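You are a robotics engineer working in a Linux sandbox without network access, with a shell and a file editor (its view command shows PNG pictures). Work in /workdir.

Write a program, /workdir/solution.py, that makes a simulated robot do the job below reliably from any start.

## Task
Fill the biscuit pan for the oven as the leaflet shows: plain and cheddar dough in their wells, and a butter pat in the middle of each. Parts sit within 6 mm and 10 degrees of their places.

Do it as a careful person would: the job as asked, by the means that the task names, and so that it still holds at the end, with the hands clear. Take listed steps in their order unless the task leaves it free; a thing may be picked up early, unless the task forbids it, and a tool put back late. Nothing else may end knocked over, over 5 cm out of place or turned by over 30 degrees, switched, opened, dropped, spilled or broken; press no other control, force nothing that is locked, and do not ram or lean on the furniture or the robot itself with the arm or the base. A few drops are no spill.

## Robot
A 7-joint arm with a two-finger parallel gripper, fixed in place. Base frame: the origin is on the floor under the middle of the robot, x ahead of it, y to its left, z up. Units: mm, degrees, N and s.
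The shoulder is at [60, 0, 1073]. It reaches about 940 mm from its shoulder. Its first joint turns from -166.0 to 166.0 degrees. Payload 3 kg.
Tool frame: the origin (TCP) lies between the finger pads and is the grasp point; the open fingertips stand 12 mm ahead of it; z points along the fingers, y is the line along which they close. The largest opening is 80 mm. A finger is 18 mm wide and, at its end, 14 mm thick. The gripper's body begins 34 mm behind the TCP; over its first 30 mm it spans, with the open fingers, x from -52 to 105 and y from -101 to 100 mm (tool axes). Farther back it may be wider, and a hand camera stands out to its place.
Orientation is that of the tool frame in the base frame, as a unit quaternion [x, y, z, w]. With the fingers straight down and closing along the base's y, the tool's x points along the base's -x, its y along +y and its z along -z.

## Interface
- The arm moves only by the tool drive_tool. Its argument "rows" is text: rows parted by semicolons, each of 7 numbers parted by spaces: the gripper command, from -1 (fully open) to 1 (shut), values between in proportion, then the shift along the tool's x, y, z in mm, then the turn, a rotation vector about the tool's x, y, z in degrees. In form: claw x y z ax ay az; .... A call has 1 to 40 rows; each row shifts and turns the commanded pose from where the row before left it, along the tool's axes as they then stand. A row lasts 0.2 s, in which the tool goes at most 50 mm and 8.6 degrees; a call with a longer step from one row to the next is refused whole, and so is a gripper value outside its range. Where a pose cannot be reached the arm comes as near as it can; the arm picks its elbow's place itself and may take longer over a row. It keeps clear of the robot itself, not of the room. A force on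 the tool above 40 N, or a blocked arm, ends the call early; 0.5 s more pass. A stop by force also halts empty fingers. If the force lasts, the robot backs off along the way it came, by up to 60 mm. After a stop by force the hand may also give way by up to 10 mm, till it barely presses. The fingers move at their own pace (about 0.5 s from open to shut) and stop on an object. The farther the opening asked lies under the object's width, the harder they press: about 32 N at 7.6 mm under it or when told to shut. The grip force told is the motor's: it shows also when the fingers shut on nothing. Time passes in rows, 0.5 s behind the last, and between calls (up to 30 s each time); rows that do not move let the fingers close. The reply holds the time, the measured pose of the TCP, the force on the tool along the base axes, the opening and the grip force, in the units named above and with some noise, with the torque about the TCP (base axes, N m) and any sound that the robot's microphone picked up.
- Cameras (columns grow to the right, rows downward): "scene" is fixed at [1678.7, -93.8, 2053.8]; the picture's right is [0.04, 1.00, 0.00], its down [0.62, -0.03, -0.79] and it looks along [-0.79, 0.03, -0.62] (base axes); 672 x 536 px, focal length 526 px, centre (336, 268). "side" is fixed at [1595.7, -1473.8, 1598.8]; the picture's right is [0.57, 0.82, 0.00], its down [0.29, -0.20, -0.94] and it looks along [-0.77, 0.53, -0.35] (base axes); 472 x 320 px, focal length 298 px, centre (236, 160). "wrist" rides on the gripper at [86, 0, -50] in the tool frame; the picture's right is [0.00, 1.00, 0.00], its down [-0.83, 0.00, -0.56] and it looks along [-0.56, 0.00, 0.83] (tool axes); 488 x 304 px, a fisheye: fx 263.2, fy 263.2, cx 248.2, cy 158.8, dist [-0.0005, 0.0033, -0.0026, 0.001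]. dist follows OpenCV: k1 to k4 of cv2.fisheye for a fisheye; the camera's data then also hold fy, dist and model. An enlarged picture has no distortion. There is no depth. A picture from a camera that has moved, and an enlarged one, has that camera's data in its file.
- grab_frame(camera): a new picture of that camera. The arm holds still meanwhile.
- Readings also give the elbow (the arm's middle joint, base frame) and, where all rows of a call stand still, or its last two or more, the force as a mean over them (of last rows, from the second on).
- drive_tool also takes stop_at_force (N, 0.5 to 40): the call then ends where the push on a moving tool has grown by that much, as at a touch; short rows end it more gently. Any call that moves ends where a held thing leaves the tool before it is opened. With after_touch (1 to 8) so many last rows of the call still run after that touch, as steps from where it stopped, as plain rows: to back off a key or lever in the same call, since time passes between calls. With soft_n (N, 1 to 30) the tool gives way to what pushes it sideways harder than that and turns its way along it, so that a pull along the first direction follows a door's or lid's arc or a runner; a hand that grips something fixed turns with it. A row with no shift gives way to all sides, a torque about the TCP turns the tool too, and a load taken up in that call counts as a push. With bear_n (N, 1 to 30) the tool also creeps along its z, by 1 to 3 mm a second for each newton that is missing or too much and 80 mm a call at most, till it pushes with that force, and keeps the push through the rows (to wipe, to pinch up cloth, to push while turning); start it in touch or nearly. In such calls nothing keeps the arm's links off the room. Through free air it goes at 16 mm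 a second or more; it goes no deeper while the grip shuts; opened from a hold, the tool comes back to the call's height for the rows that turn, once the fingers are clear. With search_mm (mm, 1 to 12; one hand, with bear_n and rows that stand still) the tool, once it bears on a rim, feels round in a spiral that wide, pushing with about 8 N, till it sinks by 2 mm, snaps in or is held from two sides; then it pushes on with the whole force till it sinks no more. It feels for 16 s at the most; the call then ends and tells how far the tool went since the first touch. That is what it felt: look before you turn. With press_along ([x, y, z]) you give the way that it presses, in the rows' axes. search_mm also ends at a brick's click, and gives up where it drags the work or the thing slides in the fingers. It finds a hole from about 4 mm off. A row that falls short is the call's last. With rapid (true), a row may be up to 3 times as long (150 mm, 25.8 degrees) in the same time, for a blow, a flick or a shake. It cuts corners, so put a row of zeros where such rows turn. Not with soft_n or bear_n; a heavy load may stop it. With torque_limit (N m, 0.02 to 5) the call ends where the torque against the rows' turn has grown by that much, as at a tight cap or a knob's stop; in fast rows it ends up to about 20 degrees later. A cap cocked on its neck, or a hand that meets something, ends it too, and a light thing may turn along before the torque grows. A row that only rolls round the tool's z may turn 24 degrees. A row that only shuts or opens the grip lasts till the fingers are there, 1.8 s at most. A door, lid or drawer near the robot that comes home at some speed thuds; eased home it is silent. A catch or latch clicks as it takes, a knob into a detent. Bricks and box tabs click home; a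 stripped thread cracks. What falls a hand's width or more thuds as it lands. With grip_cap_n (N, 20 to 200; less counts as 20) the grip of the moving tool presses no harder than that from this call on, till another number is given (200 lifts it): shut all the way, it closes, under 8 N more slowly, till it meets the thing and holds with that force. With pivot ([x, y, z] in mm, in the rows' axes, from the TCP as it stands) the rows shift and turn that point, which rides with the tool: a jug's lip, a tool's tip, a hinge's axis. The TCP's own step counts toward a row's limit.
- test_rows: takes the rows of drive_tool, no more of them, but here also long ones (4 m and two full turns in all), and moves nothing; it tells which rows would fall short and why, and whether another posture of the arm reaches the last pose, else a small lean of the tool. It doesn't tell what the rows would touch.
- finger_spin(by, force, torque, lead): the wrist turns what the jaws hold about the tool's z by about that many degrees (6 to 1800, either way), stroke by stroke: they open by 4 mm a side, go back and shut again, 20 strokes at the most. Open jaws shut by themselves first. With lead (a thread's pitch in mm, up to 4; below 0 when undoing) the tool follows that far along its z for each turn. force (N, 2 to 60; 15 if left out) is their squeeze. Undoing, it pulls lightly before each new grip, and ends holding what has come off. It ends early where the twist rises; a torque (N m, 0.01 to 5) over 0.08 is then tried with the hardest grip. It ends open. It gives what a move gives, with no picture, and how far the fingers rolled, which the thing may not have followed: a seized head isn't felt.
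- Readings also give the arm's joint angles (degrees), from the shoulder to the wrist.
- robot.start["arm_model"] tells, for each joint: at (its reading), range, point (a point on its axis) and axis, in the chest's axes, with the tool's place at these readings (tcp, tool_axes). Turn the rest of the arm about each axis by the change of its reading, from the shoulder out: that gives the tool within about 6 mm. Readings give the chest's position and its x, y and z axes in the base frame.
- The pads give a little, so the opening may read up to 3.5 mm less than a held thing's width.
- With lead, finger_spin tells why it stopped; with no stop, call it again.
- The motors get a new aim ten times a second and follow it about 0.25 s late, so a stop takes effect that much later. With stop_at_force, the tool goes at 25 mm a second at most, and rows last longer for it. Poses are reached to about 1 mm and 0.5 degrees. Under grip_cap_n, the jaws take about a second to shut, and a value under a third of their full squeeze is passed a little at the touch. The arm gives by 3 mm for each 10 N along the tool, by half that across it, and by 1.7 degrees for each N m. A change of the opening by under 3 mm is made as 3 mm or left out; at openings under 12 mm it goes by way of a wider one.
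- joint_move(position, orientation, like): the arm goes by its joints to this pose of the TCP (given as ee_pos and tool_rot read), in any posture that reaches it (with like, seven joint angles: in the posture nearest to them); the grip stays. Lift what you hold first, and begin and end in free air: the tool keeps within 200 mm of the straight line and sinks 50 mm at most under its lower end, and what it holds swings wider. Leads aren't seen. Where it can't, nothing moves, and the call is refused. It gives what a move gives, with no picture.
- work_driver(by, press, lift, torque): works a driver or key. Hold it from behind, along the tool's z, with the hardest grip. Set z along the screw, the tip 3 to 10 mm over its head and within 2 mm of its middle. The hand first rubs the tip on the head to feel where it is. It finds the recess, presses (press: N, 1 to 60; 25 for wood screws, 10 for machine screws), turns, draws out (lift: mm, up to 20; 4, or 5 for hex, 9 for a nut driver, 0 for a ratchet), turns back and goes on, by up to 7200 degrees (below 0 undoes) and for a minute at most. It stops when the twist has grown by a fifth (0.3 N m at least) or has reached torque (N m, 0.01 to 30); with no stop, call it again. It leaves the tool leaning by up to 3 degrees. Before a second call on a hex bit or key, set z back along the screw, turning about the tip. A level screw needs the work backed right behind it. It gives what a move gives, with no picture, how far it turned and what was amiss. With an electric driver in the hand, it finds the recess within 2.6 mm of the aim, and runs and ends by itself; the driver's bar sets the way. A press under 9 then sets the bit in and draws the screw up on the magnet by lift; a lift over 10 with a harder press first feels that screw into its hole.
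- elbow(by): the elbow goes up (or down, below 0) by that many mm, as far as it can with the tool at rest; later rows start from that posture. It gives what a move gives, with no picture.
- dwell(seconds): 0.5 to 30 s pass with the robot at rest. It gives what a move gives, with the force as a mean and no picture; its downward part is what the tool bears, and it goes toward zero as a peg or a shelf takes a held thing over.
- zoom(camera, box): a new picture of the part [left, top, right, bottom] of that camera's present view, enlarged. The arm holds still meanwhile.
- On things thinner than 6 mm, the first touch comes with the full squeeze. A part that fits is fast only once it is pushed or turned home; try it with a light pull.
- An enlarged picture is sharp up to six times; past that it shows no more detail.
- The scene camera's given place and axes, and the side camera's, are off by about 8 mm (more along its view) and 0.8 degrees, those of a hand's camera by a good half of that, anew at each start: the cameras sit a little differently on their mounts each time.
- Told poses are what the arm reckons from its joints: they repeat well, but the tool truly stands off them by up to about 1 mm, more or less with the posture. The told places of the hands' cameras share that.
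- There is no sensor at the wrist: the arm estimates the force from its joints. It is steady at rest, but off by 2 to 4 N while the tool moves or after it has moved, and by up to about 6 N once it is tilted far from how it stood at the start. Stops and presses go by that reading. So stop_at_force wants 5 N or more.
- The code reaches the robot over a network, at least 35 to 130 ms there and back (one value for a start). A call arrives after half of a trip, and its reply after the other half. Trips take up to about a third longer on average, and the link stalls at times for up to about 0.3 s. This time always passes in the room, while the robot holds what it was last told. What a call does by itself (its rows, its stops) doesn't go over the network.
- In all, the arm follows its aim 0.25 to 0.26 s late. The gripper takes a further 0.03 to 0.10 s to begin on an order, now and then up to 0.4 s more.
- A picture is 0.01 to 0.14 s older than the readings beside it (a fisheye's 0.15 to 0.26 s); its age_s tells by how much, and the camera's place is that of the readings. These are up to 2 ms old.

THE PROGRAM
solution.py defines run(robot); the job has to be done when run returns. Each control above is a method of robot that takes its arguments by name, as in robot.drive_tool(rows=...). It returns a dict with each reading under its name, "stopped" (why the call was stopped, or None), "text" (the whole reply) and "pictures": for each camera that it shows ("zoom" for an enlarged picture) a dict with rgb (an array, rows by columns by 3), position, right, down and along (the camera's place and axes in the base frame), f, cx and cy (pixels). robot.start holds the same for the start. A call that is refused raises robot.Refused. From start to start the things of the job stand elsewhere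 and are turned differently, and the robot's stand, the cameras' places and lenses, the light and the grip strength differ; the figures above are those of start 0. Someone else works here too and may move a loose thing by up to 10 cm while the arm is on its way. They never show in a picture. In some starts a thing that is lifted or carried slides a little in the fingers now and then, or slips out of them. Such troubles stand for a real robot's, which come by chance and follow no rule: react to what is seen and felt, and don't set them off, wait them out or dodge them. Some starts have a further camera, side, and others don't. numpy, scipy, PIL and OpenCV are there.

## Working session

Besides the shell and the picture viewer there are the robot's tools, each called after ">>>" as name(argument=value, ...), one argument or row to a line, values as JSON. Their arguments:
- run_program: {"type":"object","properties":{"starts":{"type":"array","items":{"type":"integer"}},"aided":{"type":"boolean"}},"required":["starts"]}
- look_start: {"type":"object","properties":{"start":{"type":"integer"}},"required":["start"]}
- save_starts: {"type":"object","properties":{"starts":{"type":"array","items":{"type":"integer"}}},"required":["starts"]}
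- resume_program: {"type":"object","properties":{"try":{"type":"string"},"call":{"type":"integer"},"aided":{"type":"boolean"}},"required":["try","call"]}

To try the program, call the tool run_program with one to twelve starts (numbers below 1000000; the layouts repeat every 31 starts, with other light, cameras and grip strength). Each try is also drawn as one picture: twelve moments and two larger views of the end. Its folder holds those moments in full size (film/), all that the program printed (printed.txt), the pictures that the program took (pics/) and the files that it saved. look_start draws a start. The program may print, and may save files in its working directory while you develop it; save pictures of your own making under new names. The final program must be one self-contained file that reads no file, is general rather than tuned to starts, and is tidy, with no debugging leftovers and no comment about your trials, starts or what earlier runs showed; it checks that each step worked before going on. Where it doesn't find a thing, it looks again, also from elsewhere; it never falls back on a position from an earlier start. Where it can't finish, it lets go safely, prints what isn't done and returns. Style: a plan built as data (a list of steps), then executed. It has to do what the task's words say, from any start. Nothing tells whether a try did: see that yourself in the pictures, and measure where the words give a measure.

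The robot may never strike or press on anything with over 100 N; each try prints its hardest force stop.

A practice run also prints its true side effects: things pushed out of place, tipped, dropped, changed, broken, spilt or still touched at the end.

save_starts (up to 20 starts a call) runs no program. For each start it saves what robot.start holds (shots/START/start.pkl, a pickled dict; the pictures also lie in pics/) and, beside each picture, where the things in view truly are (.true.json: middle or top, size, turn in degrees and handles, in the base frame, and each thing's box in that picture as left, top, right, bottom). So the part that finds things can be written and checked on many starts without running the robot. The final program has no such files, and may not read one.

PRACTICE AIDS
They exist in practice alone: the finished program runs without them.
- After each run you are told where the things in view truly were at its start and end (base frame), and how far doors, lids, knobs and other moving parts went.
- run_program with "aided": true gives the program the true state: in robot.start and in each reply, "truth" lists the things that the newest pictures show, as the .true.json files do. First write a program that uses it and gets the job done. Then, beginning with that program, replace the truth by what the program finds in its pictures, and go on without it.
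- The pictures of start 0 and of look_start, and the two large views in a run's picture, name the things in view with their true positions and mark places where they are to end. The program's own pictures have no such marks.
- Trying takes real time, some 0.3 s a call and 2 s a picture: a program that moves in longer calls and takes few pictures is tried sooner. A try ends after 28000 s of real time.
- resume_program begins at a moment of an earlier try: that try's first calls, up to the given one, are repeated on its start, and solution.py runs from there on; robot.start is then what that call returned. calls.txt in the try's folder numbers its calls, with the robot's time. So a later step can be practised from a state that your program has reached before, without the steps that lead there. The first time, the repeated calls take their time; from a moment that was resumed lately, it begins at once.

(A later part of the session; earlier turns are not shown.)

>>> run_program(
  starts=[6200,6203,6204,6205,6207,6209,6212,6214,6215,6216],
)

```text
start 6200: the program ran to its end; ended at 738 s after 601 calls; force stops 0; side effects: none; picture: runs/036_start6200/film.png
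truly, at the start (base frame, mm): cast iron biscuit pan middle [470.0, 404.0, 748.0], turned 0.0 degrees; plain dough round middle [654.0, 262.0, 762.0], turned 87.0 degrees; butter pat middle [330.0, 363.0, 746.0], turned -176.0 degrees; plain dough round middle [724.0, 379.0, 762.0], turned -130.0 degrees; butter pat middle [267.0, 461.0, 753.0], turned 1.0 degrees; cheddar dough round middle [729.0, 258.0, 762.0], turned -12.0 degrees; butter pat middle [323.0, 488.0, 753.0], turned -1.0 degrees; plain dough round middle [724.0, 464.0, 762.0], turned -30.0 degrees; butter pat middle [267.0, 515.0, 753.0], turned 2.0 degrees; cheddar dough round middle [623.0, 346.0, 762.0], turned -175.0 degrees; butter pat middle [323.0, 542.0, 753.0], turned -3.0 degrees; plain dough round middle [639.0, 431.0, 762.0], turned -172.0 degrees; butter pat middle [267.0, 569.0, 753.0], turned 3.0 degrees; cheddar dough round middle [655.0, 555.0, 760.0], turned 105.0 degrees; butter pat middle [323.0, 596.0, 753.0], turned -4.0 degrees; butter slab middle [295.0, 515.0, 743.0], turned 0.0 degrees
truly, at the end (base frame, mm): cast iron biscuit pan middle [470.0, 404.0, 748.0], turned 0.0 degrees; plain dough round middle [470.0, 360.0, 759.0], turned 87.0 degrees; butter pat middle [470.0, 359.0, 779.0], turned -180.0 degrees; plain dough round middle [470.0, 293.0, 759.0], turned -151.0 degrees; butter pat middle [469.0, 428.0, 779.0], turned 0.0 degrees; cheddar dough round middle [411.0, 325.0, 759.0], turned 28.0 degrees; butter pat middle [410.0, 325.0, 779.0], turned 0.0 degrees; plain dough round middle [529.0, 394.0, 759.0], turned -31.0 degrees; butter pat middle [410.0, 394.0, 779.0], turned 0.0 degrees; cheddar dough round middle [470.0, 429.0, 759.0], turned 102.0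 degrees; butter pat middle [470.0, 292.0, 779.0], turned 0.0 degrees; plain dough round middle [411.0, 394.0, 759.0], turned -171.0 degrees; butter pat middle [527.0, 326.0, 779.0], turned 1.0 degrees; cheddar dough round middle [528.0, 326.0, 759.0], turned 32.0 degrees; butter pat middle [530.0, 394.0, 779.0], turned 0.0 degrees; pastry board middle [682.0, 380.0, 744.0], turned 0.0 degrees
The pan is filled.

start 6203: the program ran to its end; ended at 700 s after 563 calls; force stops 0; side effects: none; picture: runs/036_start6203/film.png
truly, at the start (base frame, mm): cast iron biscuit pan middle [370.0, 354.0, 748.0], turned 0.0 degrees; plain dough round middle [596.0, 178.0, 760.0], turned -133.0 degrees; butter pat middle [197.0, 332.0, 746.0], turned -156.0 degrees; plain dough round middle [646.0, 537.0, 758.0], turned 180.0 degrees; butter pat middle [167.0, 411.0, 753.0], turned 1.0 degrees; cheddar dough round middle [408.0, 154.0, 754.0], turned -88.0 degrees; butter pat middle [223.0, 438.0, 753.0], turned -1.0 degrees; plain dough round middle [642.0, 410.0, 762.0], turned -7.0 degrees; butter pat middle [167.0, 465.0, 753.0], turned 2.0 degrees; cheddar dough round middle [591.0, 309.0, 762.0], turned -126.0 degrees; butter pat middle [223.0, 492.0, 753.0], turned -3.0 degrees; plain dough round middle [546.0, 398.0, 762.0], turned 67.0 degrees; butter pat middle [167.0, 519.0, 753.0], turned 3.0 degrees; cheddar dough round middle [560.0, 511.0, 762.0], turned 158.0 degrees; butter pat middle [223.0, 546.0, 753.0], turned -4.0 degrees; butter slab middle [195.0, 465.0, 743.0], turned 0.0 degrees
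truly, at the end (base frame, mm): cast iron biscuit pan middle [370.0, 354.0, 748.0], turned 0.0 degrees; plain dough round middle [371.0, 242.0, 759.0], turned -132.0 degrees; butter pat middle [371.0, 309.0, 779.0], turned 180.0 degrees; plain dough round middle [430.0, 344.0, 759.0], turned 170.0 degrees; butter pat middle [371.0, 378.0, 779.0], turned 0.0 degrees; cheddar dough round middle [311.0, 274.0, 759.0], turned -148.0 degrees; butter pat middle [312.0, 274.0, 779.0], turned 0.0 degrees; plain dough round middle [311.0, 343.0, 759.0], turned -7.0 degrees; butter pat middle [313.0, 344.0, 779.0], turned 0.0 degrees; cheddar dough round middle [371.0, 378.0, 759.0], turned -102.0 degrees; butter pat middle [430.0, 276.0, 779.0], turned 0.0 degrees; plain dough round middle [370.0, 310.0, 759.0], turned 67.0 degrees; butter pat middle [371.0, 242.0, 779.0], turned 0.0 degrees; cheddar dough round middle [429.0, 276.0, 759.0], turned -102.0 degrees; butter pat middle [429.0, 344.0, 779.0], turned 0.0 degrees; pastry board middle [585.0, 354.0, 744.0], turned -3.0 degrees
The pan is filled.

start 6204: the program ran to its end; ended at 715 s after 561 calls; force stops 0; side effects: none; picture: runs/036_start6204/film.png
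truly, at the start (base frame, mm): cast iron biscuit pan middle [374.0, 358.0, 748.0], turned -1.0 degrees; plain dough round middle [547.0, 228.0, 762.0], turned 179.0 degrees; butter pat middle [204.0, 315.0, 746.0], turned 16.0 degrees; plain dough round middle [549.0, 300.0, 762.0], turned -4.0 degrees; butter pat middle [159.0, 415.0, 753.0], turned 3.0 degrees; cheddar dough round middle [631.0, 269.0, 762.0], turned -81.0 degrees; butter pat middle [214.0, 444.0, 753.0], turned 1.0 degrees; plain dough round middle [638.0, 486.0, 762.0], turned 5.0 degrees; butter pat middle [157.0, 469.0, 753.0], turned 4.0 degrees; cheddar dough round middle [624.0, 179.0, 760.0], turned 145.0 degrees; butter pat middle [212.0, 498.0, 753.0], turned 0.0 degrees; plain dough round middle [549.0, 398.0, 762.0], turned 69.0 degrees; butter pat middle [155.0, 523.0, 753.0], turned 5.0 degrees; cheddar dough round middle [551.0, 498.0, 762.0], turned 50.0 degrees; butter pat middle [210.0, 552.0, 753.0], turned -2.0 degrees; red measuring spoon middle [743.0, 180.0, 746.0], turned -90.0 degrees
truly, at the end (base frame, mm): cast iron biscuit pan middle [374.0, 358.0, 748.0], turned -1.0 degrees; plain dough round middle [371.0, 246.0, 759.0], turned 168.0 degrees; butter pat middle [374.0, 315.0, 779.0], turned -1.0 degrees; plain dough round middle [433.0, 346.0, 759.0], turned 35.0 degrees; butter pat middle [311.0, 282.0, 779.0], turned -1.0 degrees; cheddar dough round middle [374.0, 383.0, 759.0], turned -163.0 degrees; butter pat middle [316.0, 350.0, 779.0], turned -1.0 degrees; plain dough round middle [315.0, 350.0, 759.0], turned 3.0 degrees; butter pat middle [369.0, 247.0, 779.0], turned -1.0 degrees; cheddar dough round middle [431.0, 280.0, 759.0], turned 63.0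 degrees; butter pat middle [374.0, 383.0, 779.0], turned -1.0 degrees; plain dough round middle [373.0, 315.0, 759.0], turned 68.0 degrees; butter pat middle [431.0, 281.0, 779.0], turned -2.0 degrees; cheddar dough round middle [312.0, 282.0, 759.0], turned -11.0 degrees; butter pat middle [433.0, 347.0, 779.0], turned -2.0 degrees; pastry board middle [591.0, 355.0, 744.0], turned -1.0 degrees
The pan is filled.

start 6205: the program ran to its end; ended at 784 s after 629 calls; force stops 0; side effects: none; picture: runs/036_start6205/film.png
truly, at the start (base frame, mm): cast iron biscuit pan middle [370.0, 354.0, 748.0], turned 0.0 degrees; plain dough round middle [527.0, 280.0, 762.0], turned 1.0 degrees; butter pat middle [234.0, 277.0, 746.0], turned -170.0 degrees; plain dough round middle [624.0, 329.0, 762.0], turned -130.0 degrees; butter pat middle [166.0, 356.0, 751.0], turned -28.0 degrees; cheddar dough round middle [624.0, 244.0, 762.0], turned -80.0 degrees; butter pat middle [223.0, 438.0, 753.0], turned -1.0 degrees; plain dough round middle [612.0, 435.0, 762.0], turned 27.0 degrees; butter pat middle [167.0, 465.0, 753.0], turned 2.0 degrees; cheddar dough round middle [520.0, 461.0, 762.0], turned -169.0 degrees; butter pat middle [223.0, 492.0, 753.0], turned -3.0 degrees; plain dough round middle [620.0, 144.0, 759.0], turned 114.0 degrees; butter pat middle [167.0, 519.0, 753.0], turned 3.0 degrees; cheddar dough round middle [537.0, 536.0, 754.0], turned 177.0 degrees; butter pat middle [223.0, 546.0, 753.0], turned -4.0 degrees; butter slab middle [195.0, 465.0, 743.0], turned 0.0 degrees
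truly, at the end (base frame, mm): cast iron biscuit pan middle [370.0, 354.0, 748.0], turned 0.0 degrees; plain dough round middle [371.0, 310.0, 759.0], turned 2.0 degrees; butter pat middle [371.0, 310.0, 779.0], turned -180.0 degrees; plain dough round middle [371.0, 242.0, 759.0], turned -151.0 degrees; butter pat middle [372.0, 377.0, 779.0], turned 0.0 degrees; cheddar dough round middle [430.0, 276.0, 759.0], turned -140.0 degrees; butter pat middle [311.0, 276.0, 779.0], turned 0.0 degrees; plain dough round middle [311.0, 343.0, 759.0], turned 18.0 degrees; butter pat middle [429.0, 277.0, 779.0], turned 0.0 degrees; cheddar dough round middle [371.0, 378.0, 759.0], turned -149.0 degrees; butter pat middle [371.0, 243.0, 779.0], turned 0.0 degrees; plain dough round middle [430.0, 342.0, 759.0], turned 104.0 degrees; butter pat middle [430.0, 343.0, 779.0], turned 0.0 degrees; cheddar dough round middle [311.0, 275.0, 759.0], turned 112.0 degrees; butter pat middle [312.0, 345.0, 779.0], turned 0.0 degrees; pastry board middle [582.0, 330.0, 744.0], turned 0.0 degrees
plain for well 2: stopped in row 5: the held thing left the tool; the commanded pose is now the measured one
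The pan is filled.

start 6207: the program ran to its end; ended at 737 s after 601 calls; force stops 0; side effects: none; picture: runs/036_start6207/film.png
truly, at the start (base frame, mm): cast iron biscuit pan middle [470.0, 354.0, 748.0], turned 0.0 degrees; plain dough round middle [640.0, 202.0, 762.0], turned 180.0 degrees; butter pat middle [322.0, 289.0, 746.0], turned 117.0 degrees; plain dough round middle [742.0, 315.0, 762.0], turned -87.0 degrees; butter pat middle [252.0, 411.0, 753.0], turned 5.0 degrees; cheddar dough round middle [740.0, 183.0, 762.0], turned 168.0 degrees; butter pat middle [305.0, 442.0, 753.0], turned 3.0 degrees; plain dough round middle [724.0, 414.0, 762.0], turned -30.0 degrees; butter pat middle [247.0, 465.0, 753.0], turned 7.0 degrees; cheddar dough round middle [540.0, 163.0, 754.0], turned 89.0 degrees; butter pat middle [301.0, 496.0, 753.0], turned 2.0 degrees; plain dough round middle [630.0, 292.0, 762.0], turned 171.0 degrees; butter pat middle [243.0, 519.0, 753.0], turned 8.0 degrees; cheddar dough round middle [633.0, 492.0, 762.0], turned -88.0 degrees; butter pat middle [297.0, 550.0, 753.0], turned 1.0 degrees
truly, at the end (base frame, mm): cast iron biscuit pan middle [470.0, 354.0, 748.0], turned 0.0 degrees; plain dough round middle [470.0, 241.0, 759.0], turned 130.0 degrees; butter pat middle [470.0, 310.0, 779.0], turned 90.0 degrees; plain dough round middle [528.0, 344.0, 759.0], turned -58.0 degrees; butter pat middle [411.0, 276.0, 779.0], turned 0.0 degrees; cheddar dough round middle [411.0, 277.0, 759.0], turned -162.0 degrees; butter pat middle [412.0, 344.0, 779.0], turned 0.0 degrees; plain dough round middle [411.0, 344.0, 759.0], turned -30.0 degrees; butter pat middle [471.0, 241.0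, 779.0], turned 0.0 degrees; cheddar dough round middle [529.0, 276.0, 759.0], turned 49.0 degrees; butter pat middle [471.0, 378.0, 779.0], turned 0.0 degrees; plain dough round middle [469.0, 310.0, 759.0], turned 171.0 degrees; butter pat middle [530.0, 276.0, 779.0], turned 0.0 degrees; cheddar dough round middle [471.0, 378.0, 759.0], turned -158.0 degrees; butter pat middle [528.0, 343.0, 779.0], turned 0.0 degrees; pastry board middle [682.0, 330.0, 744.0], turned 0.0 degrees
cheddar for well 3: the piece isn't where it was
The pan is filled.

start 6209: the program ran to its end; ended at 842 s after 657 calls; force stops 0; side effects: none; picture: runs/036_start6209/film.png
truly, at the start (base frame, mm): cast iron biscuit pan middle [470.0, 355.0, 748.0], turned 0.0 degrees; plain dough round middle [565.0, 128.0, 754.0], turned -41.0 degrees; butter pat middle [296.0, 320.0, 746.0], turned -90.0 degrees; plain dough round middle [727.0, 326.0, 762.0], turned -128.0 degrees; butter pat middle [282.0, 407.0, 753.0], turned -116.0 degrees; cheddar dough round middle [729.0, 184.0, 762.0], turned 86.0 degrees; butter pat middle [323.0, 438.0, 753.0], turned -1.0 degrees; plain dough round middle [735.0, 417.0, 762.0], turned 168.0 degrees; butter pat middle [275.0, 474.0, 753.0], turned 103.0 degrees; cheddar dough round middle [634.0, 256.0, 762.0], turned -90.0 degrees; butter pat middle [323.0, 492.0, 753.0], turned -3.0 degrees; plain dough round middle [636.0, 394.0, 762.0], turned 3.0 degrees; butter pat middle [203.0, 506.0, 746.0], turned -66.0 degrees; cheddar dough round middle [644.0, 479.0, 762.0], turned 163.0 degrees; butter pat middle [323.0, 546.0, 753.0], turned -4.0 degrees; pastry board middle [685.0, 325.0, 744.0], turned 2.0 degrees
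truly, at the end (base frame, mm): cast iron biscuit pan middle [470.0, 355.0, 748.0], turned 0.0 degrees; plain dough round middle [528.0, 344.0, 759.0], turned -51.0 degrees; butter pat middle [470.0, 310.0, 779.0], turned -90.0 degrees; plain dough round middle [470.0, 309.0, 759.0], turned -129.0 degrees; butter pat middle [469.0, 242.0, 779.0], turned -90.0 degrees; cheddar dough round middle [529.0, 276.0, 759.0], turned -154.0 degrees; butter pat middle [411.0, 344.0, 779.0], turned 0.0 degrees; plain dough round middle [470.0, 242.0, 759.0], turned 118.0 degrees; butter pat middle [410.0, 277.0, 779.0], turned 90.0 degrees; cheddar dough round middle [469.0, 377.0, 759.0], turned -179.0 degrees; butter pat middle [529.0, 276.0, 779.0], turned 0.0 degrees; plain dough round middle [410.0, 343.0, 759.0], turned 0.0 degrees; butter pat middle [468.0, 377.0, 779.0], turned 0.0 degrees; cheddar dough round middle [411.0, 277.0, 759.0], turned 103.0 degrees; butter pat middle [528.0, 344.0, 779.0], turned 0.0 degrees; pastry board middle [685.0, 325.0, 744.0], turned 2.0 degrees
plain for well 2: the piece isn't where it was
cheddar for well 1: there is no room to set the piece down
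The pan is filled.

start 6212: the program ran to its end; ended at 689 s after 545 calls; force stops 0; side effects: none; picture: runs/036_start6212/film.png
truly, at the start (base frame, mm): cast iron biscuit pan middle [370.0, 405.0, 748.0], turned 0.0 degrees; plain dough round middle [540.0, 252.0, 762.0], turned 180.0 degrees; butter pat middle [232.0, 360.0, 746.0], turned 118.0 degrees; plain dough round middle [537.0, 372.0, 762.0], turned 21.0 degrees; butter pat middle [142.0, 395.0, 746.0], turned -46.0 degrees; cheddar dough round middle [643.0, 409.0, 762.0], turned 166.0 degrees; butter pat middle [223.0, 446.0, 753.0], turned 65.0 degrees; plain dough round middle [636.0, 567.0, 758.0], turned 145.0 degrees; butter pat middle [167.0, 515.0, 753.0], turned 2.0 degrees; cheddar dough round middle [524.0, 458.0, 762.0], turned -82.0 degrees; butter pat middle [223.0, 542.0, 753.0], turned -3.0 degrees; plain dough round middle [461.0, 206.0, 754.0], turned -115.0 degrees; cheddar dough round middle [551.0, 533.0, 762.0], turned -8.0 degrees; butter pat middle [228.0, 606.0, 753.0], turned 118.0 degrees
truly, at the end (base frame, mm): cast iron biscuit pan middle [370.0, 405.0, 748.0], turned 0.0 degrees; plain dough round middle [369.0, 360.0, 759.0], turned 180.0 degrees; butter pat middle [369.0, 361.0, 779.0], turned 90.0 degrees; plain dough round middle [312.0, 395.0, 759.0], turned 20.0 degrees; butter pat middle [371.0, 428.0, 779.0], turned -90.0 degrees; cheddar dough round middle [431.0, 325.0, 759.0], turned -74.0 degrees; butter pat middle [370.0, 293.0, 779.0], turned 90.0 degrees; plain dough round middle [430.0, 393.0, 759.0], turned 147.0 degrees; butter pat middle [312.0, 394.0, 779.0], turned 0.0 degrees; cheddar dough round middle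 [371.0, 427.0, 759.0], turned -52.0 degrees; butter pat middle [309.0, 326.0, 779.0], turned 0.0 degrees; plain dough round middle [371.0, 294.0, 759.0], turned -115.0 degrees; butter pat middle [432.0, 326.0, 779.0], turned -180.0 degrees; cheddar dough round middle [311.0, 326.0, 759.0], turned -68.0 degrees; butter pat middle [428.0, 394.0, 779.0], turned 90.0 degrees; pastry board middle [582.0, 380.0, 744.0], turned 0.0 degrees
The pan is filled.

start 6214: the program ran to its end; ended at 729 s after 585 calls; force stops 0; side effects: none; picture: runs/036_start6214/film.png
truly, at the start (base frame, mm): cast iron biscuit pan middle [370.0, 455.0, 748.0], turned 0.0 degrees; plain dough round middle [636.0, 256.0, 761.0], turned -5.0 degrees; butter pat middle [211.0, 488.0, 753.0], turned 3.0 degrees; plain dough round middle [557.0, 640.0, 754.0], turned -168.0 degrees; butter pat middle [154.0, 511.0, 753.0], turned 4.0 degrees; cheddar dough round middle [530.0, 267.0, 762.0], turned 64.0 degrees; butter pat middle [208.0, 542.0, 753.0], turned 2.0 degrees; plain dough round middle [624.0, 514.0, 762.0], turned -30.0 degrees; butter pat middle [150.0, 565.0, 753.0], turned 6.0 degrees; cheddar dough round middle [540.0, 387.0, 762.0], turned 20.0 degrees; butter pat middle [205.0, 596.0, 753.0], turned 1.0 degrees; plain dough round middle [540.0, 472.0, 762.0], turned 70.0 degrees; butter pat middle [168.0, 722.0, 746.0], turned -139.0 degrees; cheddar dough round middle [540.0, 557.0, 762.0], turned 120.0 degrees; butter pat middle [201.0, 650.0, 753.0], turned 0.0 degrees; butter slab middle [178.0, 567.0, 743.0], turned 3.0 degrees
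truly, at the end (base frame, mm): cast iron biscuit pan middle [370.0, 455.0, 748.0], turned 0.0 degrees; plain dough round middle [370.0, 341.0, 759.0], turned -7.0 degrees; butter pat middle [370.0, 477.0, 779.0], turned 0.0 degrees; plain dough round middle [428.0, 444.0, 759.0], turned 171.0 degrees; butter pat middle [311.0, 443.0, 779.0], turned 0.0 degrees; cheddar dough round middle [429.0, 375.0, 759.0], turned 14.0 degrees; butter pat middle [370.0, 408.0, 779.0], turned 0.0 degrees; plain dough round middle [371.0, 409.0, 759.0], turned -30.0 degrees; butter pat middle [311.0, 376.0, 779.0], turned 0.0 degrees; cheddar dough round middle [370.0, 477.0, 759.0], turned 40.0 degrees; butter pat middle [370.0, 341.0, 779.0], turned 0.0 degrees; plain dough round middle [312.0, 443.0, 759.0], turned 71.0 degrees; butter pat middle [427.0, 444.0, 779.0], turned -180.0 degrees; cheddar dough round middle [312.0, 377.0, 759.0], turned -120.0 degrees; butter pat middle [428.0, 375.0, 779.0], turned 0.0 degrees; pastry board middle [582.0, 430.0, 744.0], turned 0.0 degrees
The pan is filled.

start 6215: the program ran to its end; ended at 903 s after 671 calls; force stops 0; side effects: none; picture: runs/036_start6215/film.png
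truly, at the start (base frame, mm): cast iron biscuit pan middle [525.0, 372.0, 748.0], turned 0.0 degrees; plain dough round middle [718.0, 156.0, 761.0], turned 84.0 degrees; butter pat middle [564.0, 171.0, 746.0], turned -19.0 degrees; plain dough round middle [788.0, 327.0, 762.0], turned -20.0 degrees; butter pat middle [301.0, 410.0, 753.0], turned 5.0 degrees; cheddar dough round middle [774.0, 244.0, 762.0], turned -80.0 degrees; butter pat middle [355.0, 441.0, 753.0], turned 3.0 degrees; plain dough round middle [774.0, 414.0, 762.0], turned -30.0 degrees; butter pat middle [297.0, 464.0, 753.0], turned 6.0 degrees; cheddar dough round middle [690.0, 287.0, 762.0], turned 20.0 degrees; butter pat middle [351.0, 495.0, 753.0], turned 2.0 degrees; plain dough round middle [690.0, 372.0, 762.0], turned 70.0 degrees; butter pat middle [293.0, 518.0, 753.0], turned 7.0 degrees; cheddar dough round middle [687.0, 538.0, 754.0], turned -86.0 degrees; butter pat middle [347.0, 549.0, 753.0], turned 0.0 degrees
truly, at the end (base frame, mm): cast iron biscuit pan middle [525.0, 372.0, 748.0], turned 0.0 degrees; plain dough round middle [466.0, 360.0, 759.0], turned 85.0 degrees; butter pat middle [525.0, 327.0, 779.0], turned 0.0 degrees; plain dough round middle [525.0, 259.0, 759.0], turned -20.0 degrees; butter pat middle [466.0, 360.0, 779.0], turned 0.0 degrees; cheddar dough round middle [525.0, 395.0, 759.0], turned -179.0 degrees; butter pat middle [524.0, 395.0, 779.0], turned 0.0 degrees; plain dough round middle [584.0, 362.0, 759.0], turned -30.0 degrees; butter pat middle [465.0, 293.0, 779.0], turned 1.0 degrees; cheddar dough round middle [466.0, 292.0, 759.0], turned -91.0 degrees; butter pat middle [585.0, 293.0, 779.0], turned 0.0 degrees; plain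 dough round middle [526.0, 326.0, 759.0], turned 71.0 degrees; butter pat middle [525.0, 261.0, 779.0], turned 0.0 degrees; cheddar dough round middle [586.0, 293.0, 759.0], turned 16.0 degrees; butter pat middle [583.0, 361.0, 779.0], turned 1.0 degrees; pastry board middle [732.0, 330.0, 744.0], turned 0.0 degrees
cheddar for well 1: stopped in row 4: the held thing left the tool; the commanded pose is now the measured one
cheddar for well 1: stopped in row 4: the held thing left the tool; the commanded pose is now the measured one
The pan is filled.

start 6216: the program ran to its end; ended at 900 s after 697 calls; force stops 0; side effects: none; picture: runs/036_start6216/film.png
truly, at the start (base frame, mm): cast iron biscuit pan middle [420.0, 454.0, 748.0], turned 0.0 degrees; plain dough round middle [621.0, 257.0, 761.0], turned -107.0 degrees; butter pat middle [249.0, 419.0, 746.0], turned -12.0 degrees; plain dough round middle [679.0, 429.0, 762.0], turned -131.0 degrees; butter pat middle [199.0, 428.0, 746.0], turned 27.0 degrees; cheddar dough round middle [495.0, 259.0, 754.0], turned -8.0 degrees; butter pat middle [273.0, 538.0, 753.0], turned -1.0 degrees; plain dough round middle [691.0, 540.0, 762.0], turned 82.0 degrees; butter pat middle [217.0, 565.0, 753.0], turned 2.0 degrees; cheddar dough round middle [594.0, 389.0, 762.0], turned 19.0 degrees; butter pat middle [273.0, 592.0, 753.0], turned -3.0 degrees; plain dough round middle [596.0, 474.0, 762.0], turned 69.0 degrees; butter pat middle [217.0, 619.0, 753.0], turned 3.0 degrees; cheddar dough round middle [614.0, 609.0, 760.0], turned 101.0 degrees; butter pat middle [273.0, 646.0, 753.0], turned -4.0 degrees; butter slab middle [245.0, 565.0, 743.0], turned 0.0 degrees
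truly, at the end (base frame, mm): cast iron biscuit pan middle [420.0, 454.0, 748.0], turned 0.0 degrees; plain dough round middle [420.0, 342.0, 759.0], turned -108.0 degrees; butter pat middle [420.0, 409.0, 779.0], turned 0.0 degrees; plain dough round middle [420.0, 409.0, 759.0], turned -131.0 degrees; butter pat middle [420.0, 476.0, 779.0], turned 0.0 degrees; cheddar dough round middle [362.0, 376.0, 759.0], turned 111.0 degrees; butter pat middle [362.0, 375.0, 779.0], turned 0.0 degrees; plain dough round middle [478.0, 443.0, 759.0], turned 76.0 degrees; butter pat middle [360.0, 443.0, 779.0], turned 0.0 degrees; cheddar dough round middle [420.0, 478.0, 759.0], turned -120.0 degrees; butter pat middle [420.0, 341.0, 779.0], turned 0.0 degrees; plain dough round middle [360.0, 444.0, 759.0], turned 70.0 degrees; butter pat middle [480.0, 443.0, 779.0], turned 0.0 degrees; cheddar dough round middle [480.0, 374.0, 759.0], turned 40.0 degrees; butter pat middle [480.0, 375.0, 779.0], turned 0.0 degrees; pastry board middle [637.0, 431.0, 744.0], turned -1.0 degrees
plain for well 6: stopped in row 6: the held thing left the tool; the commanded pose is now the measured one
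cheddar for well 1: stopped in row 11: the held thing left the tool; the commanded pose is now the measured one
The pan is filled.
```

>>> run_program(
  starts=[6217,6218,6219,6220,6221,6223,6224,6225,6226,6228,6229],
)

```text
start 6217: the program ran to its end; ended at 718 s after 584 calls; force stops 0; side effects: none; picture: runs/037_start6217/film.png
truly, at the start (base frame, mm): cast iron biscuit pan middle [370.0, 405.0, 748.0], turned 0.0 degrees; plain dough round middle [447.0, 202.0, 754.0], turned -94.0 degrees; butter pat middle [215.0, 354.0, 746.0], turned 27.0 degrees; plain dough round middle [634.0, 370.0, 762.0], turned 36.0 degrees; butter pat middle [164.0, 446.0, 753.0], turned 4.0 degrees; cheddar dough round middle [588.0, 233.0, 762.0], turned -121.0 degrees; butter pat middle [218.0, 476.0, 753.0], turned 2.0 degrees; plain dough round middle [568.0, 592.0, 754.0], turned 89.0 degrees; butter pat middle [161.0, 500.0, 753.0], turned 5.0 degrees; cheddar dough round middle [540.0, 337.0, 762.0], turned 20.0 degrees; butter pat middle [215.0, 530.0, 753.0], turned 0.0 degrees; plain dough round middle [540.0, 422.0, 762.0], turned 70.0 degrees; butter pat middle [158.0, 554.0, 753.0], turned 6.0 degrees; cheddar dough round middle [540.0, 507.0, 762.0], turned 120.0 degrees; butter pat middle [212.0, 584.0, 753.0], turned -1.0 degrees; pastry board middle [582.0, 380.0, 744.0], turned 0.0 degrees
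truly, at the end (base frame, mm): cast iron biscuit pan middle [370.0, 405.0, 748.0], turned 0.0 degrees; plain dough round middle [370.0, 293.0, 759.0], turned -94.0 degrees; butter pat middle [370.0, 360.0, 779.0], turned 0.0 degrees; plain dough round middle [370.0, 361.0, 759.0], turned 35.0 degrees; butter pat middle [311.0, 326.0, 779.0], turned 0.0 degrees; cheddar dough round middle [429.0, 326.0, 759.0], turned 18.0 degrees; butter pat middle [311.0, 394.0, 779.0], turned 0.0 degrees; plain dough round middle [429.0, 395.0, 759.0], turned 69.0 degrees; butter pat middle [370.0, 293.0, 779.0], turned 0.0 degrees; cheddar dough round middle [371.0, 428.0, 759.0], turned 40.0 degrees; butter pat middle [371.0, 428.0, 779.0], turned 0.0 degrees; plain dough round middle [313.0, 394.0, 759.0], turned 71.0 degrees; butter pat middle [429.0, 326.0, 779.0], turned 0.0 degrees; cheddar dough round middle [311.0, 326.0, 759.0], turned -116.0 degrees; butter pat middle [429.0, 394.0, 779.0], turned 0.0 degrees; pastry board middle [582.0, 380.0, 744.0], turned 0.0 degrees
The pan is filled.

start 6218: the program ran to its end; ended at 683 s after 545 calls; force stops 0; side effects: none; picture: runs/037_start6218/film.png
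truly, at the start (base frame, mm): cast iron biscuit pan middle [520.0, 304.0, 748.0], turned 0.0 degrees; plain dough round middle [674.0, 144.0, 762.0], turned -102.0 degrees; butter pat middle [357.0, 254.0, 746.0], turned 20.0 degrees; plain dough round middle [786.0, 365.0, 762.0], turned 159.0 degrees; butter pat middle [326.0, 369.0, 753.0], turned 147.0 degrees; cheddar dough round middle [789.0, 244.0, 762.0], turned -71.0 degrees; butter pat middle [373.0, 388.0, 753.0], turned -1.0 degrees; plain dough round middle [768.0, 113.0, 762.0], turned -171.0 degrees; butter pat middle [317.0, 415.0, 753.0], turned 2.0 degrees; cheddar dough round middle [690.0, 237.0, 762.0], turned 20.0 degrees; butter pat middle [373.0, 442.0, 753.0], turned -3.0 degrees; plain dough round middle [685.0, 348.0, 762.0], turned -17.0 degrees; butter pat middle [280.0, 460.0, 750.0], turned -64.0 degrees; cheddar dough round middle [731.0, 467.0, 758.0], turned -157.0 degrees; butter pat middle [373.0, 496.0, 753.0], turned -4.0 degrees
truly, at the end (base frame, mm): cast iron biscuit pan middle [520.0, 304.0, 748.0], turned 0.0 degrees; plain dough round middle [461.0, 293.0, 759.0], turned -102.0 degrees; butter pat middle [520.0, 260.0, 779.0], turned 0.0 degrees; plain dough round middle [579.0, 294.0, 759.0], turned 159.0 degrees; butter pat middle [460.0, 227.0, 779.0], turned 180.0 degrees; cheddar dough round middle [459.0, 225.0, 759.0], turned -151.0 degrees; butter pat middle [462.0, 294.0, 779.0], turned 0.0 degrees; plain dough round middle [519.0, 192.0, 759.0], turned 140.0 degrees; butter pat middle [519.0, 191.0, 779.0], turned 0.0 degrees; cheddar dough round middle [520.0, 327.0, 759.0], turned -59.0 degrees; butter pat middle [578.0, 226.0, 779.0], turned 0.0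 degrees; plain dough round middle [520.0, 260.0, 759.0], turned -17.0 degrees; butter pat middle [521.0, 327.0, 779.0], turned -90.0 degrees; cheddar dough round middle [579.0, 225.0, 759.0], turned -46.0 degrees; butter pat middle [579.0, 294.0, 779.0], turned 0.0 degrees; pastry board middle [732.0, 280.0, 744.0], turned 0.0 degrees
The pan is filled.

start 6219: the program ran to its end; ended at 703 s after 561 calls; force stops 0; side effects: none; picture: runs/037_start6219/film.png
truly, at the start (base frame, mm): cast iron biscuit pan middle [420.0, 404.0, 748.0], turned 0.0 degrees; plain dough round middle [575.0, 221.0, 762.0], turned -157.0 degrees; butter pat middle [252.0, 372.0, 746.0], turned -66.0 degrees; plain dough round middle [674.0, 379.0, 762.0], turned -130.0 degrees; butter pat middle [217.0, 461.0, 753.0], turned 1.0 degrees; cheddar dough round middle [682.0, 243.0, 762.0], turned 35.0 degrees; butter pat middle [273.0, 488.0, 753.0], turned -1.0 degrees; plain dough round middle [674.0, 464.0, 762.0], turned -30.0 degrees; butter pat middle [217.0, 515.0, 753.0], turned 2.0 degrees; cheddar dough round middle [585.0, 322.0, 762.0], turned -46.0 degrees; butter pat middle [273.0, 542.0, 753.0], turned -3.0 degrees; plain dough round middle [590.0, 422.0, 762.0], turned 70.0 degrees; butter pat middle [160.0, 532.0, 746.0], turned 135.0 degrees; cheddar dough round middle [590.0, 507.0, 762.0], turned 120.0 degrees; butter pat middle [273.0, 596.0, 753.0], turned -4.0 degrees; butter slab middle [245.0, 515.0, 743.0], turned 0.0 degrees
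truly, at the end (base frame, mm): cast iron biscuit pan middle [420.0, 404.0, 748.0], turned 0.0 degrees; plain dough round middle [420.0, 361.0, 759.0], turned -157.0 degrees; butter pat middle [421.0, 361.0, 779.0], turned -90.0 degrees; plain dough round middle [420.0, 292.0, 759.0], turned -140.0 degrees; butter pat middle [362.0, 395.0, 779.0], turned 0.0 degrees; cheddar dough round middle [479.0, 326.0, 759.0], turned 176.0 degrees; butter pat middle [420.0, 293.0, 779.0], turned 0.0 degrees; plain dough round middle [479.0, 394.0, 759.0], turned -20.0 degrees; butter pat middle [361.0, 327.0, 779.0], turned 0.0 degrees; cheddar dough round middle [420.0, 429.0, 759.0], turned -126.0 degrees; butter pat middle [479.0, 327.0, 779.0], turned 0.0 degrees; plain dough round middle [362.0, 395.0, 759.0], turned 70.0 degrees; butter pat middle [421.0, 429.0, 779.0], turned 180.0 degrees; cheddar dough round middle [361.0, 326.0, 759.0], turned -120.0 degrees; butter pat middle [480.0, 394.0, 779.0], turned -1.0 degrees; pastry board middle [632.0, 380.0, 744.0], turned 0.0 degrees
The pan is filled.

start 6220: the program ran to its end; ended at 778 s after 650 calls; force stops 0; side effects: none; picture: runs/037_start6220/film.png
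truly, at the start (base frame, mm): cast iron biscuit pan middle [470.0, 305.0, 748.0], turned 0.0 degrees; plain dough round middle [500.0, 104.0, 754.0], turned -69.0 degrees; butter pat middle [312.0, 253.0, 746.0], turned 125.0 degrees; plain dough round middle [737.0, 296.0, 762.0], turned 6.0 degrees; butter pat middle [257.0, 278.0, 746.0], turned -127.0 degrees; cheddar dough round middle [719.0, 149.0, 762.0], turned -12.0 degrees; butter pat middle [323.0, 388.0, 753.0], turned -1.0 degrees; plain dough round middle [816.0, 301.0, 760.0], turned 92.0 degrees; butter pat middle [267.0, 415.0, 753.0], turned 2.0 degrees; cheddar dough round middle [627.0, 162.0, 762.0], turned -108.0 degrees; butter pat middle [323.0, 442.0, 753.0], turned -3.0 degrees; plain dough round middle [637.0, 310.0, 762.0], turned 69.0 degrees; butter pat middle [221.0, 550.0, 746.0], turned -118.0 degrees; cheddar dough round middle [639.0, 423.0, 762.0], turned -76.0 degrees; butter pat middle [323.0, 496.0, 753.0], turned -4.0 degrees
truly, at the end (base frame, mm): cast iron biscuit pan middle [470.0, 305.0, 748.0], turned 0.0 degrees; plain dough round middle [471.0, 193.0, 759.0], turned -70.0 degrees; butter pat middle [468.0, 259.0, 779.0], turned 91.0 degrees; plain dough round middle [410.0, 294.0, 759.0], turned 6.0 degrees; butter pat middle [469.0, 327.0, 779.0], turned -179.0 degrees; cheddar dough round middle [529.0, 226.0, 759.0], turned 110.0 degrees; butter pat middle [409.0, 227.0, 779.0], turned 1.0 degrees; plain dough round middle [529.0, 293.0, 759.0], turned 97.0 degrees; butter pat middle [411.0, 293.0, 779.0], turned 0.0 degrees; cheddar dough round middle [471.0, 327.0, 759.0], turned -59.0 degrees; butter pat middle [469.0, 192.0, 779.0], turned 1.0 degrees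; plain dough round middle [471.0, 259.0, 759.0], turned 69.0 degrees; butter pat middle [528.0, 293.0, 779.0], turned -90.0 degrees; cheddar dough round middle [412.0, 226.0, 759.0], turned -136.0 degrees; butter pat middle [530.0, 225.0, 779.0], turned 0.0 degrees; pastry board middle [679.0, 267.0, 744.0], turned -1.0 degrees
The pan is filled.

start 6221: the program ran to its end; ended at 822 s after 604 calls; force stops 0; side effects: none; picture: runs/037_start6221/film.png
truly, at the start (base frame, mm): cast iron biscuit pan middle [370.0, 454.0, 748.0], turned 0.0 degrees; plain dough round middle [522.0, 354.0, 762.0], turned -177.0 degrees; butter pat middle [218.0, 419.0, 746.0], turned 167.0 degrees; plain dough round middle [622.0, 434.0, 762.0], turned -130.0 degrees; butter pat middle [167.0, 511.0, 753.0], turned 1.0 degrees; cheddar dough round middle [445.0, 242.0, 754.0], turned 150.0 degrees; butter pat middle [223.0, 538.0, 753.0], turned -1.0 degrees; plain dough round middle [541.0, 256.0, 760.0], turned -87.0 degrees; butter pat middle [167.0, 565.0, 753.0], turned 2.0 degrees; cheddar dough round middle [637.0, 349.0, 762.0], turned -172.0 degrees; butter pat middle [223.0, 592.0, 753.0], turned -3.0 degrees; plain dough round middle [538.0, 477.0, 762.0], turned 70.0 degrees; butter pat middle [134.0, 613.0, 751.0], turned -143.0 degrees; cheddar dough round middle [626.0, 619.0, 759.0], turned -92.0 degrees; butter pat middle [193.0, 636.0, 753.0], turned 47.0 degrees; butter slab middle [195.0, 565.0, 743.0], turned 0.0 degrees
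truly, at the end (base frame, mm): cast iron biscuit pan middle [370.0, 454.0, 748.0], turned 0.0 degrees; plain dough round middle [311.0, 445.0, 759.0], turned -176.0 degrees; butter pat middle [373.0, 410.0, 779.0], turned -179.0 degrees; plain dough round middle [369.0, 342.0, 759.0], turned -161.0 degrees; butter pat middle [369.0, 477.0, 779.0], turned 1.0 degrees; cheddar dough round middle [369.0, 478.0, 759.0], turned 160.0 degrees; butter pat middle [312.0, 378.0, 779.0], turned 0.0 degrees; plain dough round middle [429.0, 444.0, 759.0], turned -130.0 degrees; butter pat middle [314.0, 444.0, 779.0], turned 0.0 degrees; cheddar dough round middle [311.0, 377.0, 759.0], turned -53.0 degrees; butter pat middle [370.0, 342.0, 779.0], turned 0.0 degrees; plain dough round middle [370.0, 411.0, 759.0], turned 70.0 degrees; butter pat middle [429.0, 377.0, 779.0], turned 180.0 degrees; cheddar dough round middle [429.0, 376.0, 759.0], turned 16.0 degrees; butter pat middle [429.0, 443.0, 779.0], turned 90.0 degrees; pastry board middle [580.0, 435.0, 744.0], turned 0.0 degrees
butter for well 3: the piece isn't where it was
The pan is filled.

start 6223: the program ran to its end; ended at 792 s after 638 calls; force stops 0; side effects: none; picture: runs/037_start6223/film.png
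truly, at the start (base frame, mm): cast iron biscuit pan middle [470.0, 404.0, 748.0], turned 0.0 degrees; plain dough round middle [645.0, 194.0, 760.0], turned 130.0 degrees; butter pat middle [306.0, 367.0, 746.0], turned -173.0 degrees; plain dough round middle [638.0, 520.0, 762.0], turned -24.0 degrees; butter pat middle [274.0, 460.0, 753.0], turned 95.0 degrees; cheddar dough round middle [653.0, 315.0, 762.0], turned -99.0 degrees; butter pat middle [313.0, 479.0, 753.0], turned -3.0 degrees; plain dough round middle [734.0, 455.0, 762.0], turned -31.0 degrees; butter pat middle [258.0, 508.0, 753.0], turned 0.0 degrees; cheddar dough round middle [727.0, 203.0, 762.0], turned 177.0 degrees; butter pat middle [315.0, 533.0, 753.0], turned -4.0 degrees; plain dough round middle [650.0, 413.0, 762.0], turned 69.0 degrees; butter pat middle [259.0, 562.0, 753.0], turned 1.0 degrees; cheddar dough round middle [724.0, 545.0, 761.0], turned 175.0 degrees; butter pat middle [316.0, 587.0, 753.0], turned -6.0 degrees; butter slab middle [286.0, 507.0, 743.0], turned -2.0 degrees
truly, at the end (base frame, mm): cast iron biscuit pan middle [470.0, 404.0, 748.0], turned 0.0 degrees; plain dough round middle [528.0, 394.0, 759.0], turned 127.0 degrees; butter pat middle [470.0, 360.0, 779.0], turned 180.0 degrees; plain dough round middle [412.0, 394.0, 759.0], turned -24.0 degrees; butter pat middle [410.0, 393.0, 779.0], turned 90.0 degrees; cheddar dough round middle [470.0, 427.0, 759.0], turned -79.0 degrees; butter pat middle [470.0, 427.0, 779.0], turned 0.0 degrees; plain dough round middle [469.0, 292.0, 759.0], turned -101.0 degrees; butter pat middle [411.0, 326.0, 779.0], turned 0.0 degrees; cheddar dough round middle [411.0, 326.0, 759.0], turned -66.0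 degrees; butter pat middle [529.0, 326.0, 779.0], turned 0.0 degrees; plain dough round middle [470.0, 360.0, 759.0], turned 71.0 degrees; butter pat middle [469.0, 292.0, 779.0], turned 0.0 degrees; cheddar dough round middle [529.0, 326.0, 759.0], turned 94.0 degrees; butter pat middle [529.0, 394.0, 779.0], turned 0.0 degrees; pastry board middle [691.0, 371.0, 744.0], turned -1.0 degrees
The pan is filled.

start 6224: the program ran to its end; ended at 787 s after 652 calls; force stops 0; side effects: none; picture: runs/037_start6224/film.png
truly, at the start (base frame, mm): cast iron biscuit pan middle [470.0, 305.0, 748.0], turned 0.0 degrees; plain dough round middle [690.0, 120.0, 759.0], turned 133.0 degrees; butter pat middle [310.0, 307.0, 753.0], turned 71.0 degrees; plain dough round middle [727.0, 303.0, 762.0], turned -127.0 degrees; butter pat middle [261.0, 348.0, 753.0], turned 1.0 degrees; cheddar dough round middle [732.0, 218.0, 762.0], turned -77.0 degrees; butter pat middle [317.0, 375.0, 753.0], turned -1.0 degrees; plain dough round middle [735.0, 415.0, 762.0], turned -57.0 degrees; butter pat middle [261.0, 402.0, 753.0], turned 2.0 degrees; cheddar dough round middle [646.0, 256.0, 762.0], turned 23.0 degrees; butter pat middle [317.0, 429.0, 753.0], turned -3.0 degrees; plain dough round middle [516.0, 105.0, 754.0], turned -61.0 degrees; cheddar dough round middle [638.0, 485.0, 759.0], turned 43.0 degrees; butter pat middle [330.0, 492.0, 753.0], turned 139.0 degrees
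truly, at the end (base frame, mm): cast iron biscuit pan middle [470.0, 305.0, 748.0], turned 0.0 degrees; plain dough round middle [411.0, 294.0, 759.0], turned 131.0 degrees; butter pat middle [528.0, 294.0, 779.0], turned 91.0 degrees; plain dough round middle [470.0, 260.0, 759.0], turned -127.0 degrees; butter pat middle [410.0, 293.0, 779.0], turned 0.0 degrees; cheddar dough round middle [410.0, 225.0, 759.0], turned -127.0 degrees; butter pat middle [471.0, 193.0, 779.0], turned 0.0 degrees; plain dough round middle [529.0, 295.0, 759.0], turned -47.0 degrees; butter pat middle [409.0, 226.0, 779.0], turned 0.0 degrees; cheddar dough round middle [470.0, 327.0, 759.0], turned -57.0 degrees; butter pat middle [530.0, 225.0, 779.0], turned 1.0 degrees; plain dough round middle [471.0, 193.0, 759.0], turned -71.0 degrees; butter pat middle [468.0, 260.0, 779.0], turned 90.0 degrees; cheddar dough round middle [531.0, 225.0, 759.0], turned 102.0 degrees; butter pat middle [470.0, 327.0, 779.0], turned 90.0 degrees; pastry board middle [685.0, 301.0, 744.0], turned 3.0 degrees
The pan is filled.

start 6225: the program ran to its end; ended at 708 s after 575 calls; force stops 0; side effects: none; picture: runs/037_start6225/film.png
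truly, at the start (base frame, mm): cast iron biscuit pan middle [379.0, 470.0, 748.0], turned -2.0 degrees; plain dough round middle [492.0, 259.0, 759.0], turned -157.0 degrees; butter pat middle [234.0, 417.0, 746.0], turned 73.0 degrees; plain dough round middle [624.0, 429.0, 762.0], turned -130.0 degrees; butter pat middle [158.0, 505.0, 753.0], turned -2.0 degrees; cheddar dough round middle [643.0, 289.0, 762.0], turned 176.0 degrees; butter pat middle [205.0, 541.0, 753.0], turned -77.0 degrees; plain dough round middle [624.0, 514.0, 762.0], turned -30.0 degrees; butter pat middle [161.0, 559.0, 753.0], turned -1.0 degrees; cheddar dough round middle [540.0, 387.0, 762.0], turned 20.0 degrees; butter pat middle [218.0, 583.0, 753.0], turned -6.0 degrees; plain dough round middle [540.0, 472.0, 762.0], turned 70.0 degrees; butter pat middle [164.0, 613.0, 753.0], turned 0.0 degrees; cheddar dough round middle [586.0, 608.0, 760.0], turned 77.0 degrees; butter pat middle [221.0, 637.0, 753.0], turned -7.0 degrees; pastry board middle [582.0, 430.0, 744.0], turned 0.0 degrees
truly, at the end (base frame, mm): cast iron biscuit pan middle [379.0, 470.0, 748.0], turned -2.0 degrees; plain dough round middle [437.0, 457.0, 759.0], turned 161.0 degrees; butter pat middle [380.0, 425.0, 779.0], turned 88.0 degrees; plain dough round middle [376.0, 357.0, 759.0], turned -111.0 degrees; butter pat middle [379.0, 492.0, 779.0], turned -2.0 degrees; cheddar dough round middle [317.0, 393.0, 759.0], turned 174.0 degrees; butter pat middle [437.0, 457.0, 779.0], turned -92.0 degrees; plain dough round middle [320.0, 461.0, 759.0], turned -41.0 degrees; butter pat middle [321.0, 461.0, 779.0], turned -2.0 degrees; cheddar dough round middle [379.0, 493.0, 759.0], turned 38.0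 degrees; butter pat middle [434.0, 390.0, 779.0], turned -2.0 degrees; plain dough round middle [378.0, 426.0, 759.0], turned 67.0 degrees; butter pat middle [318.0, 393.0, 779.0], turned -2.0 degrees; cheddar dough round middle [435.0, 389.0, 759.0], turned 166.0 degrees; butter pat middle [375.0, 359.0, 779.0], turned -2.0 degrees; pastry board middle [582.0, 430.0, 744.0], turned 0.0 degrees
The pan is filled.

start 6226: the program ran to its end; ended at 886 s after 726 calls; force stops 0; side effects: none; picture: runs/037_start6226/film.png
truly, at the start (base frame, mm): cast iron biscuit pan middle [420.0, 404.0, 748.0], turned 0.0 degrees; plain dough round middle [558.0, 202.0, 760.0], turned 89.0 degrees; butter pat middle [253.0, 371.0, 746.0], turned -35.0 degrees; plain dough round middle [674.0, 379.0, 762.0], turned -130.0 degrees; butter pat middle [217.0, 461.0, 753.0], turned 1.0 degrees; cheddar dough round middle [674.0, 294.0, 762.0], turned -80.0 degrees; butter pat middle [264.0, 499.0, 753.0], turned 107.0 degrees; plain dough round middle [682.0, 205.0, 760.0], turned -96.0 degrees; butter pat middle [217.0, 515.0, 753.0], turned 2.0 degrees; cheddar dough round middle [585.0, 363.0, 762.0], turned 44.0 degrees; butter pat middle [273.0, 542.0, 753.0], turned -3.0 degrees; plain dough round middle [568.0, 600.0, 754.0], turned 179.0 degrees; butter pat middle [160.0, 492.0, 746.0], turned 173.0 degrees; cheddar dough round middle [664.0, 566.0, 759.0], turned 44.0 degrees; butter pat middle [273.0, 596.0, 753.0], turned -4.0 degrees; pastry board middle [632.0, 380.0, 744.0], turned 0.0 degrees
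truly, at the end (base frame, mm): cast iron biscuit pan middle [420.0, 404.0, 748.0], turned 0.0 degrees; plain dough round middle [361.0, 394.0, 759.0], turned 89.0 degrees; butter pat middle [420.0, 358.0, 779.0], turned 0.0 degrees; plain dough round middle [420.0, 359.0, 759.0], turned -130.0 degrees; butter pat middle [361.0, 393.0, 779.0], turned 0.0 degrees; cheddar dough round middle [362.0, 325.0, 759.0], turned 40.0 degrees; butter pat middle [421.0, 292.0, 779.0], turned 90.0 degrees; plain dough round middle [421.0, 292.0, 759.0], turned -97.0 degrees; butter pat middle [362.0, 325.0, 779.0], turned 0.0 degrees; cheddar dough round middle [420.0, 428.0, 759.0], turned 63.0 degrees; butter pat middle [480.0, 394.0, 779.0], turned 0.0 degrees; plain dough round middle [480.0, 394.0, 759.0], turned 157.0 degrees; butter pat middle [420.0, 427.0, 779.0], turned -180.0 degrees; cheddar dough round middle [478.0, 325.0, 759.0], turned 135.0 degrees; butter pat middle [479.0, 326.0, 779.0], turned 0.0 degrees; pastry board middle [632.0, 380.0, 744.0], turned 0.0 degrees
plain for well 6: the piece isn't where it was
The pan is filled.

start 6228: the program ran to its end; ended at 696 s after 549 calls; force stops 0; side effects: none; picture: runs/037_start6228/film.png
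truly, at the start (base frame, mm): cast iron biscuit pan middle [470.0, 354.0, 748.0], turned 0.0 degrees; plain dough round middle [630.0, 206.0, 762.0], turned 178.0 degrees; butter pat middle [324.0, 287.0, 746.0], turned -96.0 degrees; plain dough round middle [719.0, 330.0, 762.0], turned -132.0 degrees; butter pat middle [267.0, 411.0, 753.0], turned 1.0 degrees; cheddar dough round middle [714.0, 175.0, 762.0], turned 52.0 degrees; butter pat middle [323.0, 438.0, 753.0], turned -1.0 degrees; plain dough round middle [723.0, 415.0, 762.0], turned -32.0 degrees; butter pat middle [267.0, 465.0, 753.0], turned 2.0 degrees; cheddar dough round middle [634.0, 291.0, 762.0], turned 18.0 degrees; butter pat middle [323.0, 492.0, 753.0], turned -3.0 degrees; plain dough round middle [637.0, 376.0, 762.0], turned 68.0 degrees; butter pat middle [267.0, 519.0, 753.0], turned 3.0 degrees; cheddar dough round middle [640.0, 461.0, 762.0], turned 118.0 degrees; butter pat middle [339.0, 556.0, 753.0], turned 129.0 degrees; butter slab middle [295.0, 465.0, 743.0], turned 0.0 degrees
truly, at the end (base frame, mm): cast iron biscuit pan middle [470.0, 354.0, 748.0], turned 0.0 degrees; plain dough round middle [412.0, 343.0, 759.0], turned 178.0 degrees; butter pat middle [470.0, 308.0, 779.0], turned -90.0 degrees; plain dough round middle [470.0, 241.0, 759.0], turned -152.0 degrees; butter pat middle [471.0, 377.0, 779.0], turned 0.0 degrees; cheddar dough round middle [529.0, 275.0, 759.0], turned -173.0 degrees; butter pat middle [412.0, 343.0, 779.0], turned 0.0 degrees; plain dough round middle [529.0, 343.0, 759.0], turned -12.0 degrees; butter pat middle [413.0, 274.0, 779.0], turned 0.0 degrees; cheddar dough round middle [471.0, 378.0, 759.0], turned -62.0 degrees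; butter pat middle [471.0, 241.0, 779.0], turned 0.0 degrees; plain dough round middle [469.0, 309.0, 759.0], turned 68.0 degrees; butter pat middle [530.0, 275.0, 779.0], turned 0.0 degrees; cheddar dough round middle [410.0, 274.0, 759.0], turned -122.0 degrees; butter pat middle [530.0, 343.0, 779.0], turned 90.0 degrees; pastry board middle [677.0, 333.0, 744.0], turned -2.0 degrees
The pan is filled.

start 6229: the program ran to its end; ended at 730 s after 596 calls; force stops 0; side effects: none; picture: runs/037_start6229/film.png
truly, at the start (base frame, mm): cast iron biscuit pan middle [529.0, 340.0, 748.0], turned 1.0 degrees; plain dough round middle [561.0, 141.0, 754.0], turned 83.0 degrees; butter pat middle [385.0, 258.0, 746.0], turned -174.0 degrees; plain dough round middle [774.0, 279.0, 762.0], turned -130.0 degrees; butter pat middle [290.0, 301.0, 751.0], turned -43.0 degrees; cheddar dough round middle [733.0, 128.0, 762.0], turned 130.0 degrees; butter pat middle [362.0, 390.0, 753.0], turned 2.0 degrees; plain dough round middle [774.0, 364.0, 762.0], turned -30.0 degrees; butter pat middle [305.0, 413.0, 753.0], turned 6.0 degrees; cheddar dough round middle [651.0, 100.0, 759.0], turned 100.0 degrees; butter pat middle [359.0, 444.0, 753.0], turned 1.0 degrees; plain dough round middle [690.0, 322.0, 762.0], turned 70.0 degrees; butter pat middle [285.0, 458.0, 753.0], turned -138.0 degrees; cheddar dough round middle [770.0, 491.0, 754.0], turned 170.0 degrees; butter pat middle [356.0, 497.0, 753.0], turned 0.0 degrees; butter slab middle [333.0, 415.0, 743.0], turned 4.0 degrees
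truly, at the end (base frame, mm): cast iron biscuit pan middle [529.0, 340.0, 748.0], turned 1.0 degrees; plain dough round middle [530.0, 230.0, 759.0], turned 74.0 degrees; butter pat middle [531.0, 297.0, 779.0], turned -178.0 degrees; plain dough round middle [470.0, 331.0, 759.0], turned -130.0 degrees; butter pat middle [589.0, 331.0, 779.0], turned -89.0 degrees; cheddar dough round middle [528.0, 366.0, 759.0], turned 51.0 degrees; butter pat middle [530.0, 364.0, 779.0], turned 1.0 degrees; plain dough round middle [588.0, 332.0, 759.0], turned -9.0 degrees; butter pat middle [531.0, 228.0, 779.0], turned 1.0 degrees; cheddar dough round middle [472.0, 262.0, 759.0], turned 44.0 degrees; butter pat middle [470.0, 330.0, 779.0], turned 1.0 degrees; plain dough round middle [529.0, 297.0, 759.0], turned 71.0 degrees; butter pat middle [589.0, 265.0, 779.0], turned -179.0 degrees; cheddar dough round middle [590.0, 264.0, 759.0], turned -69.0 degrees; butter pat middle [471.0, 261.0, 779.0], turned 1.0 degrees; pastry board middle [732.0, 280.0, 744.0], turned 0.0 degrees
The pan is filled.
```

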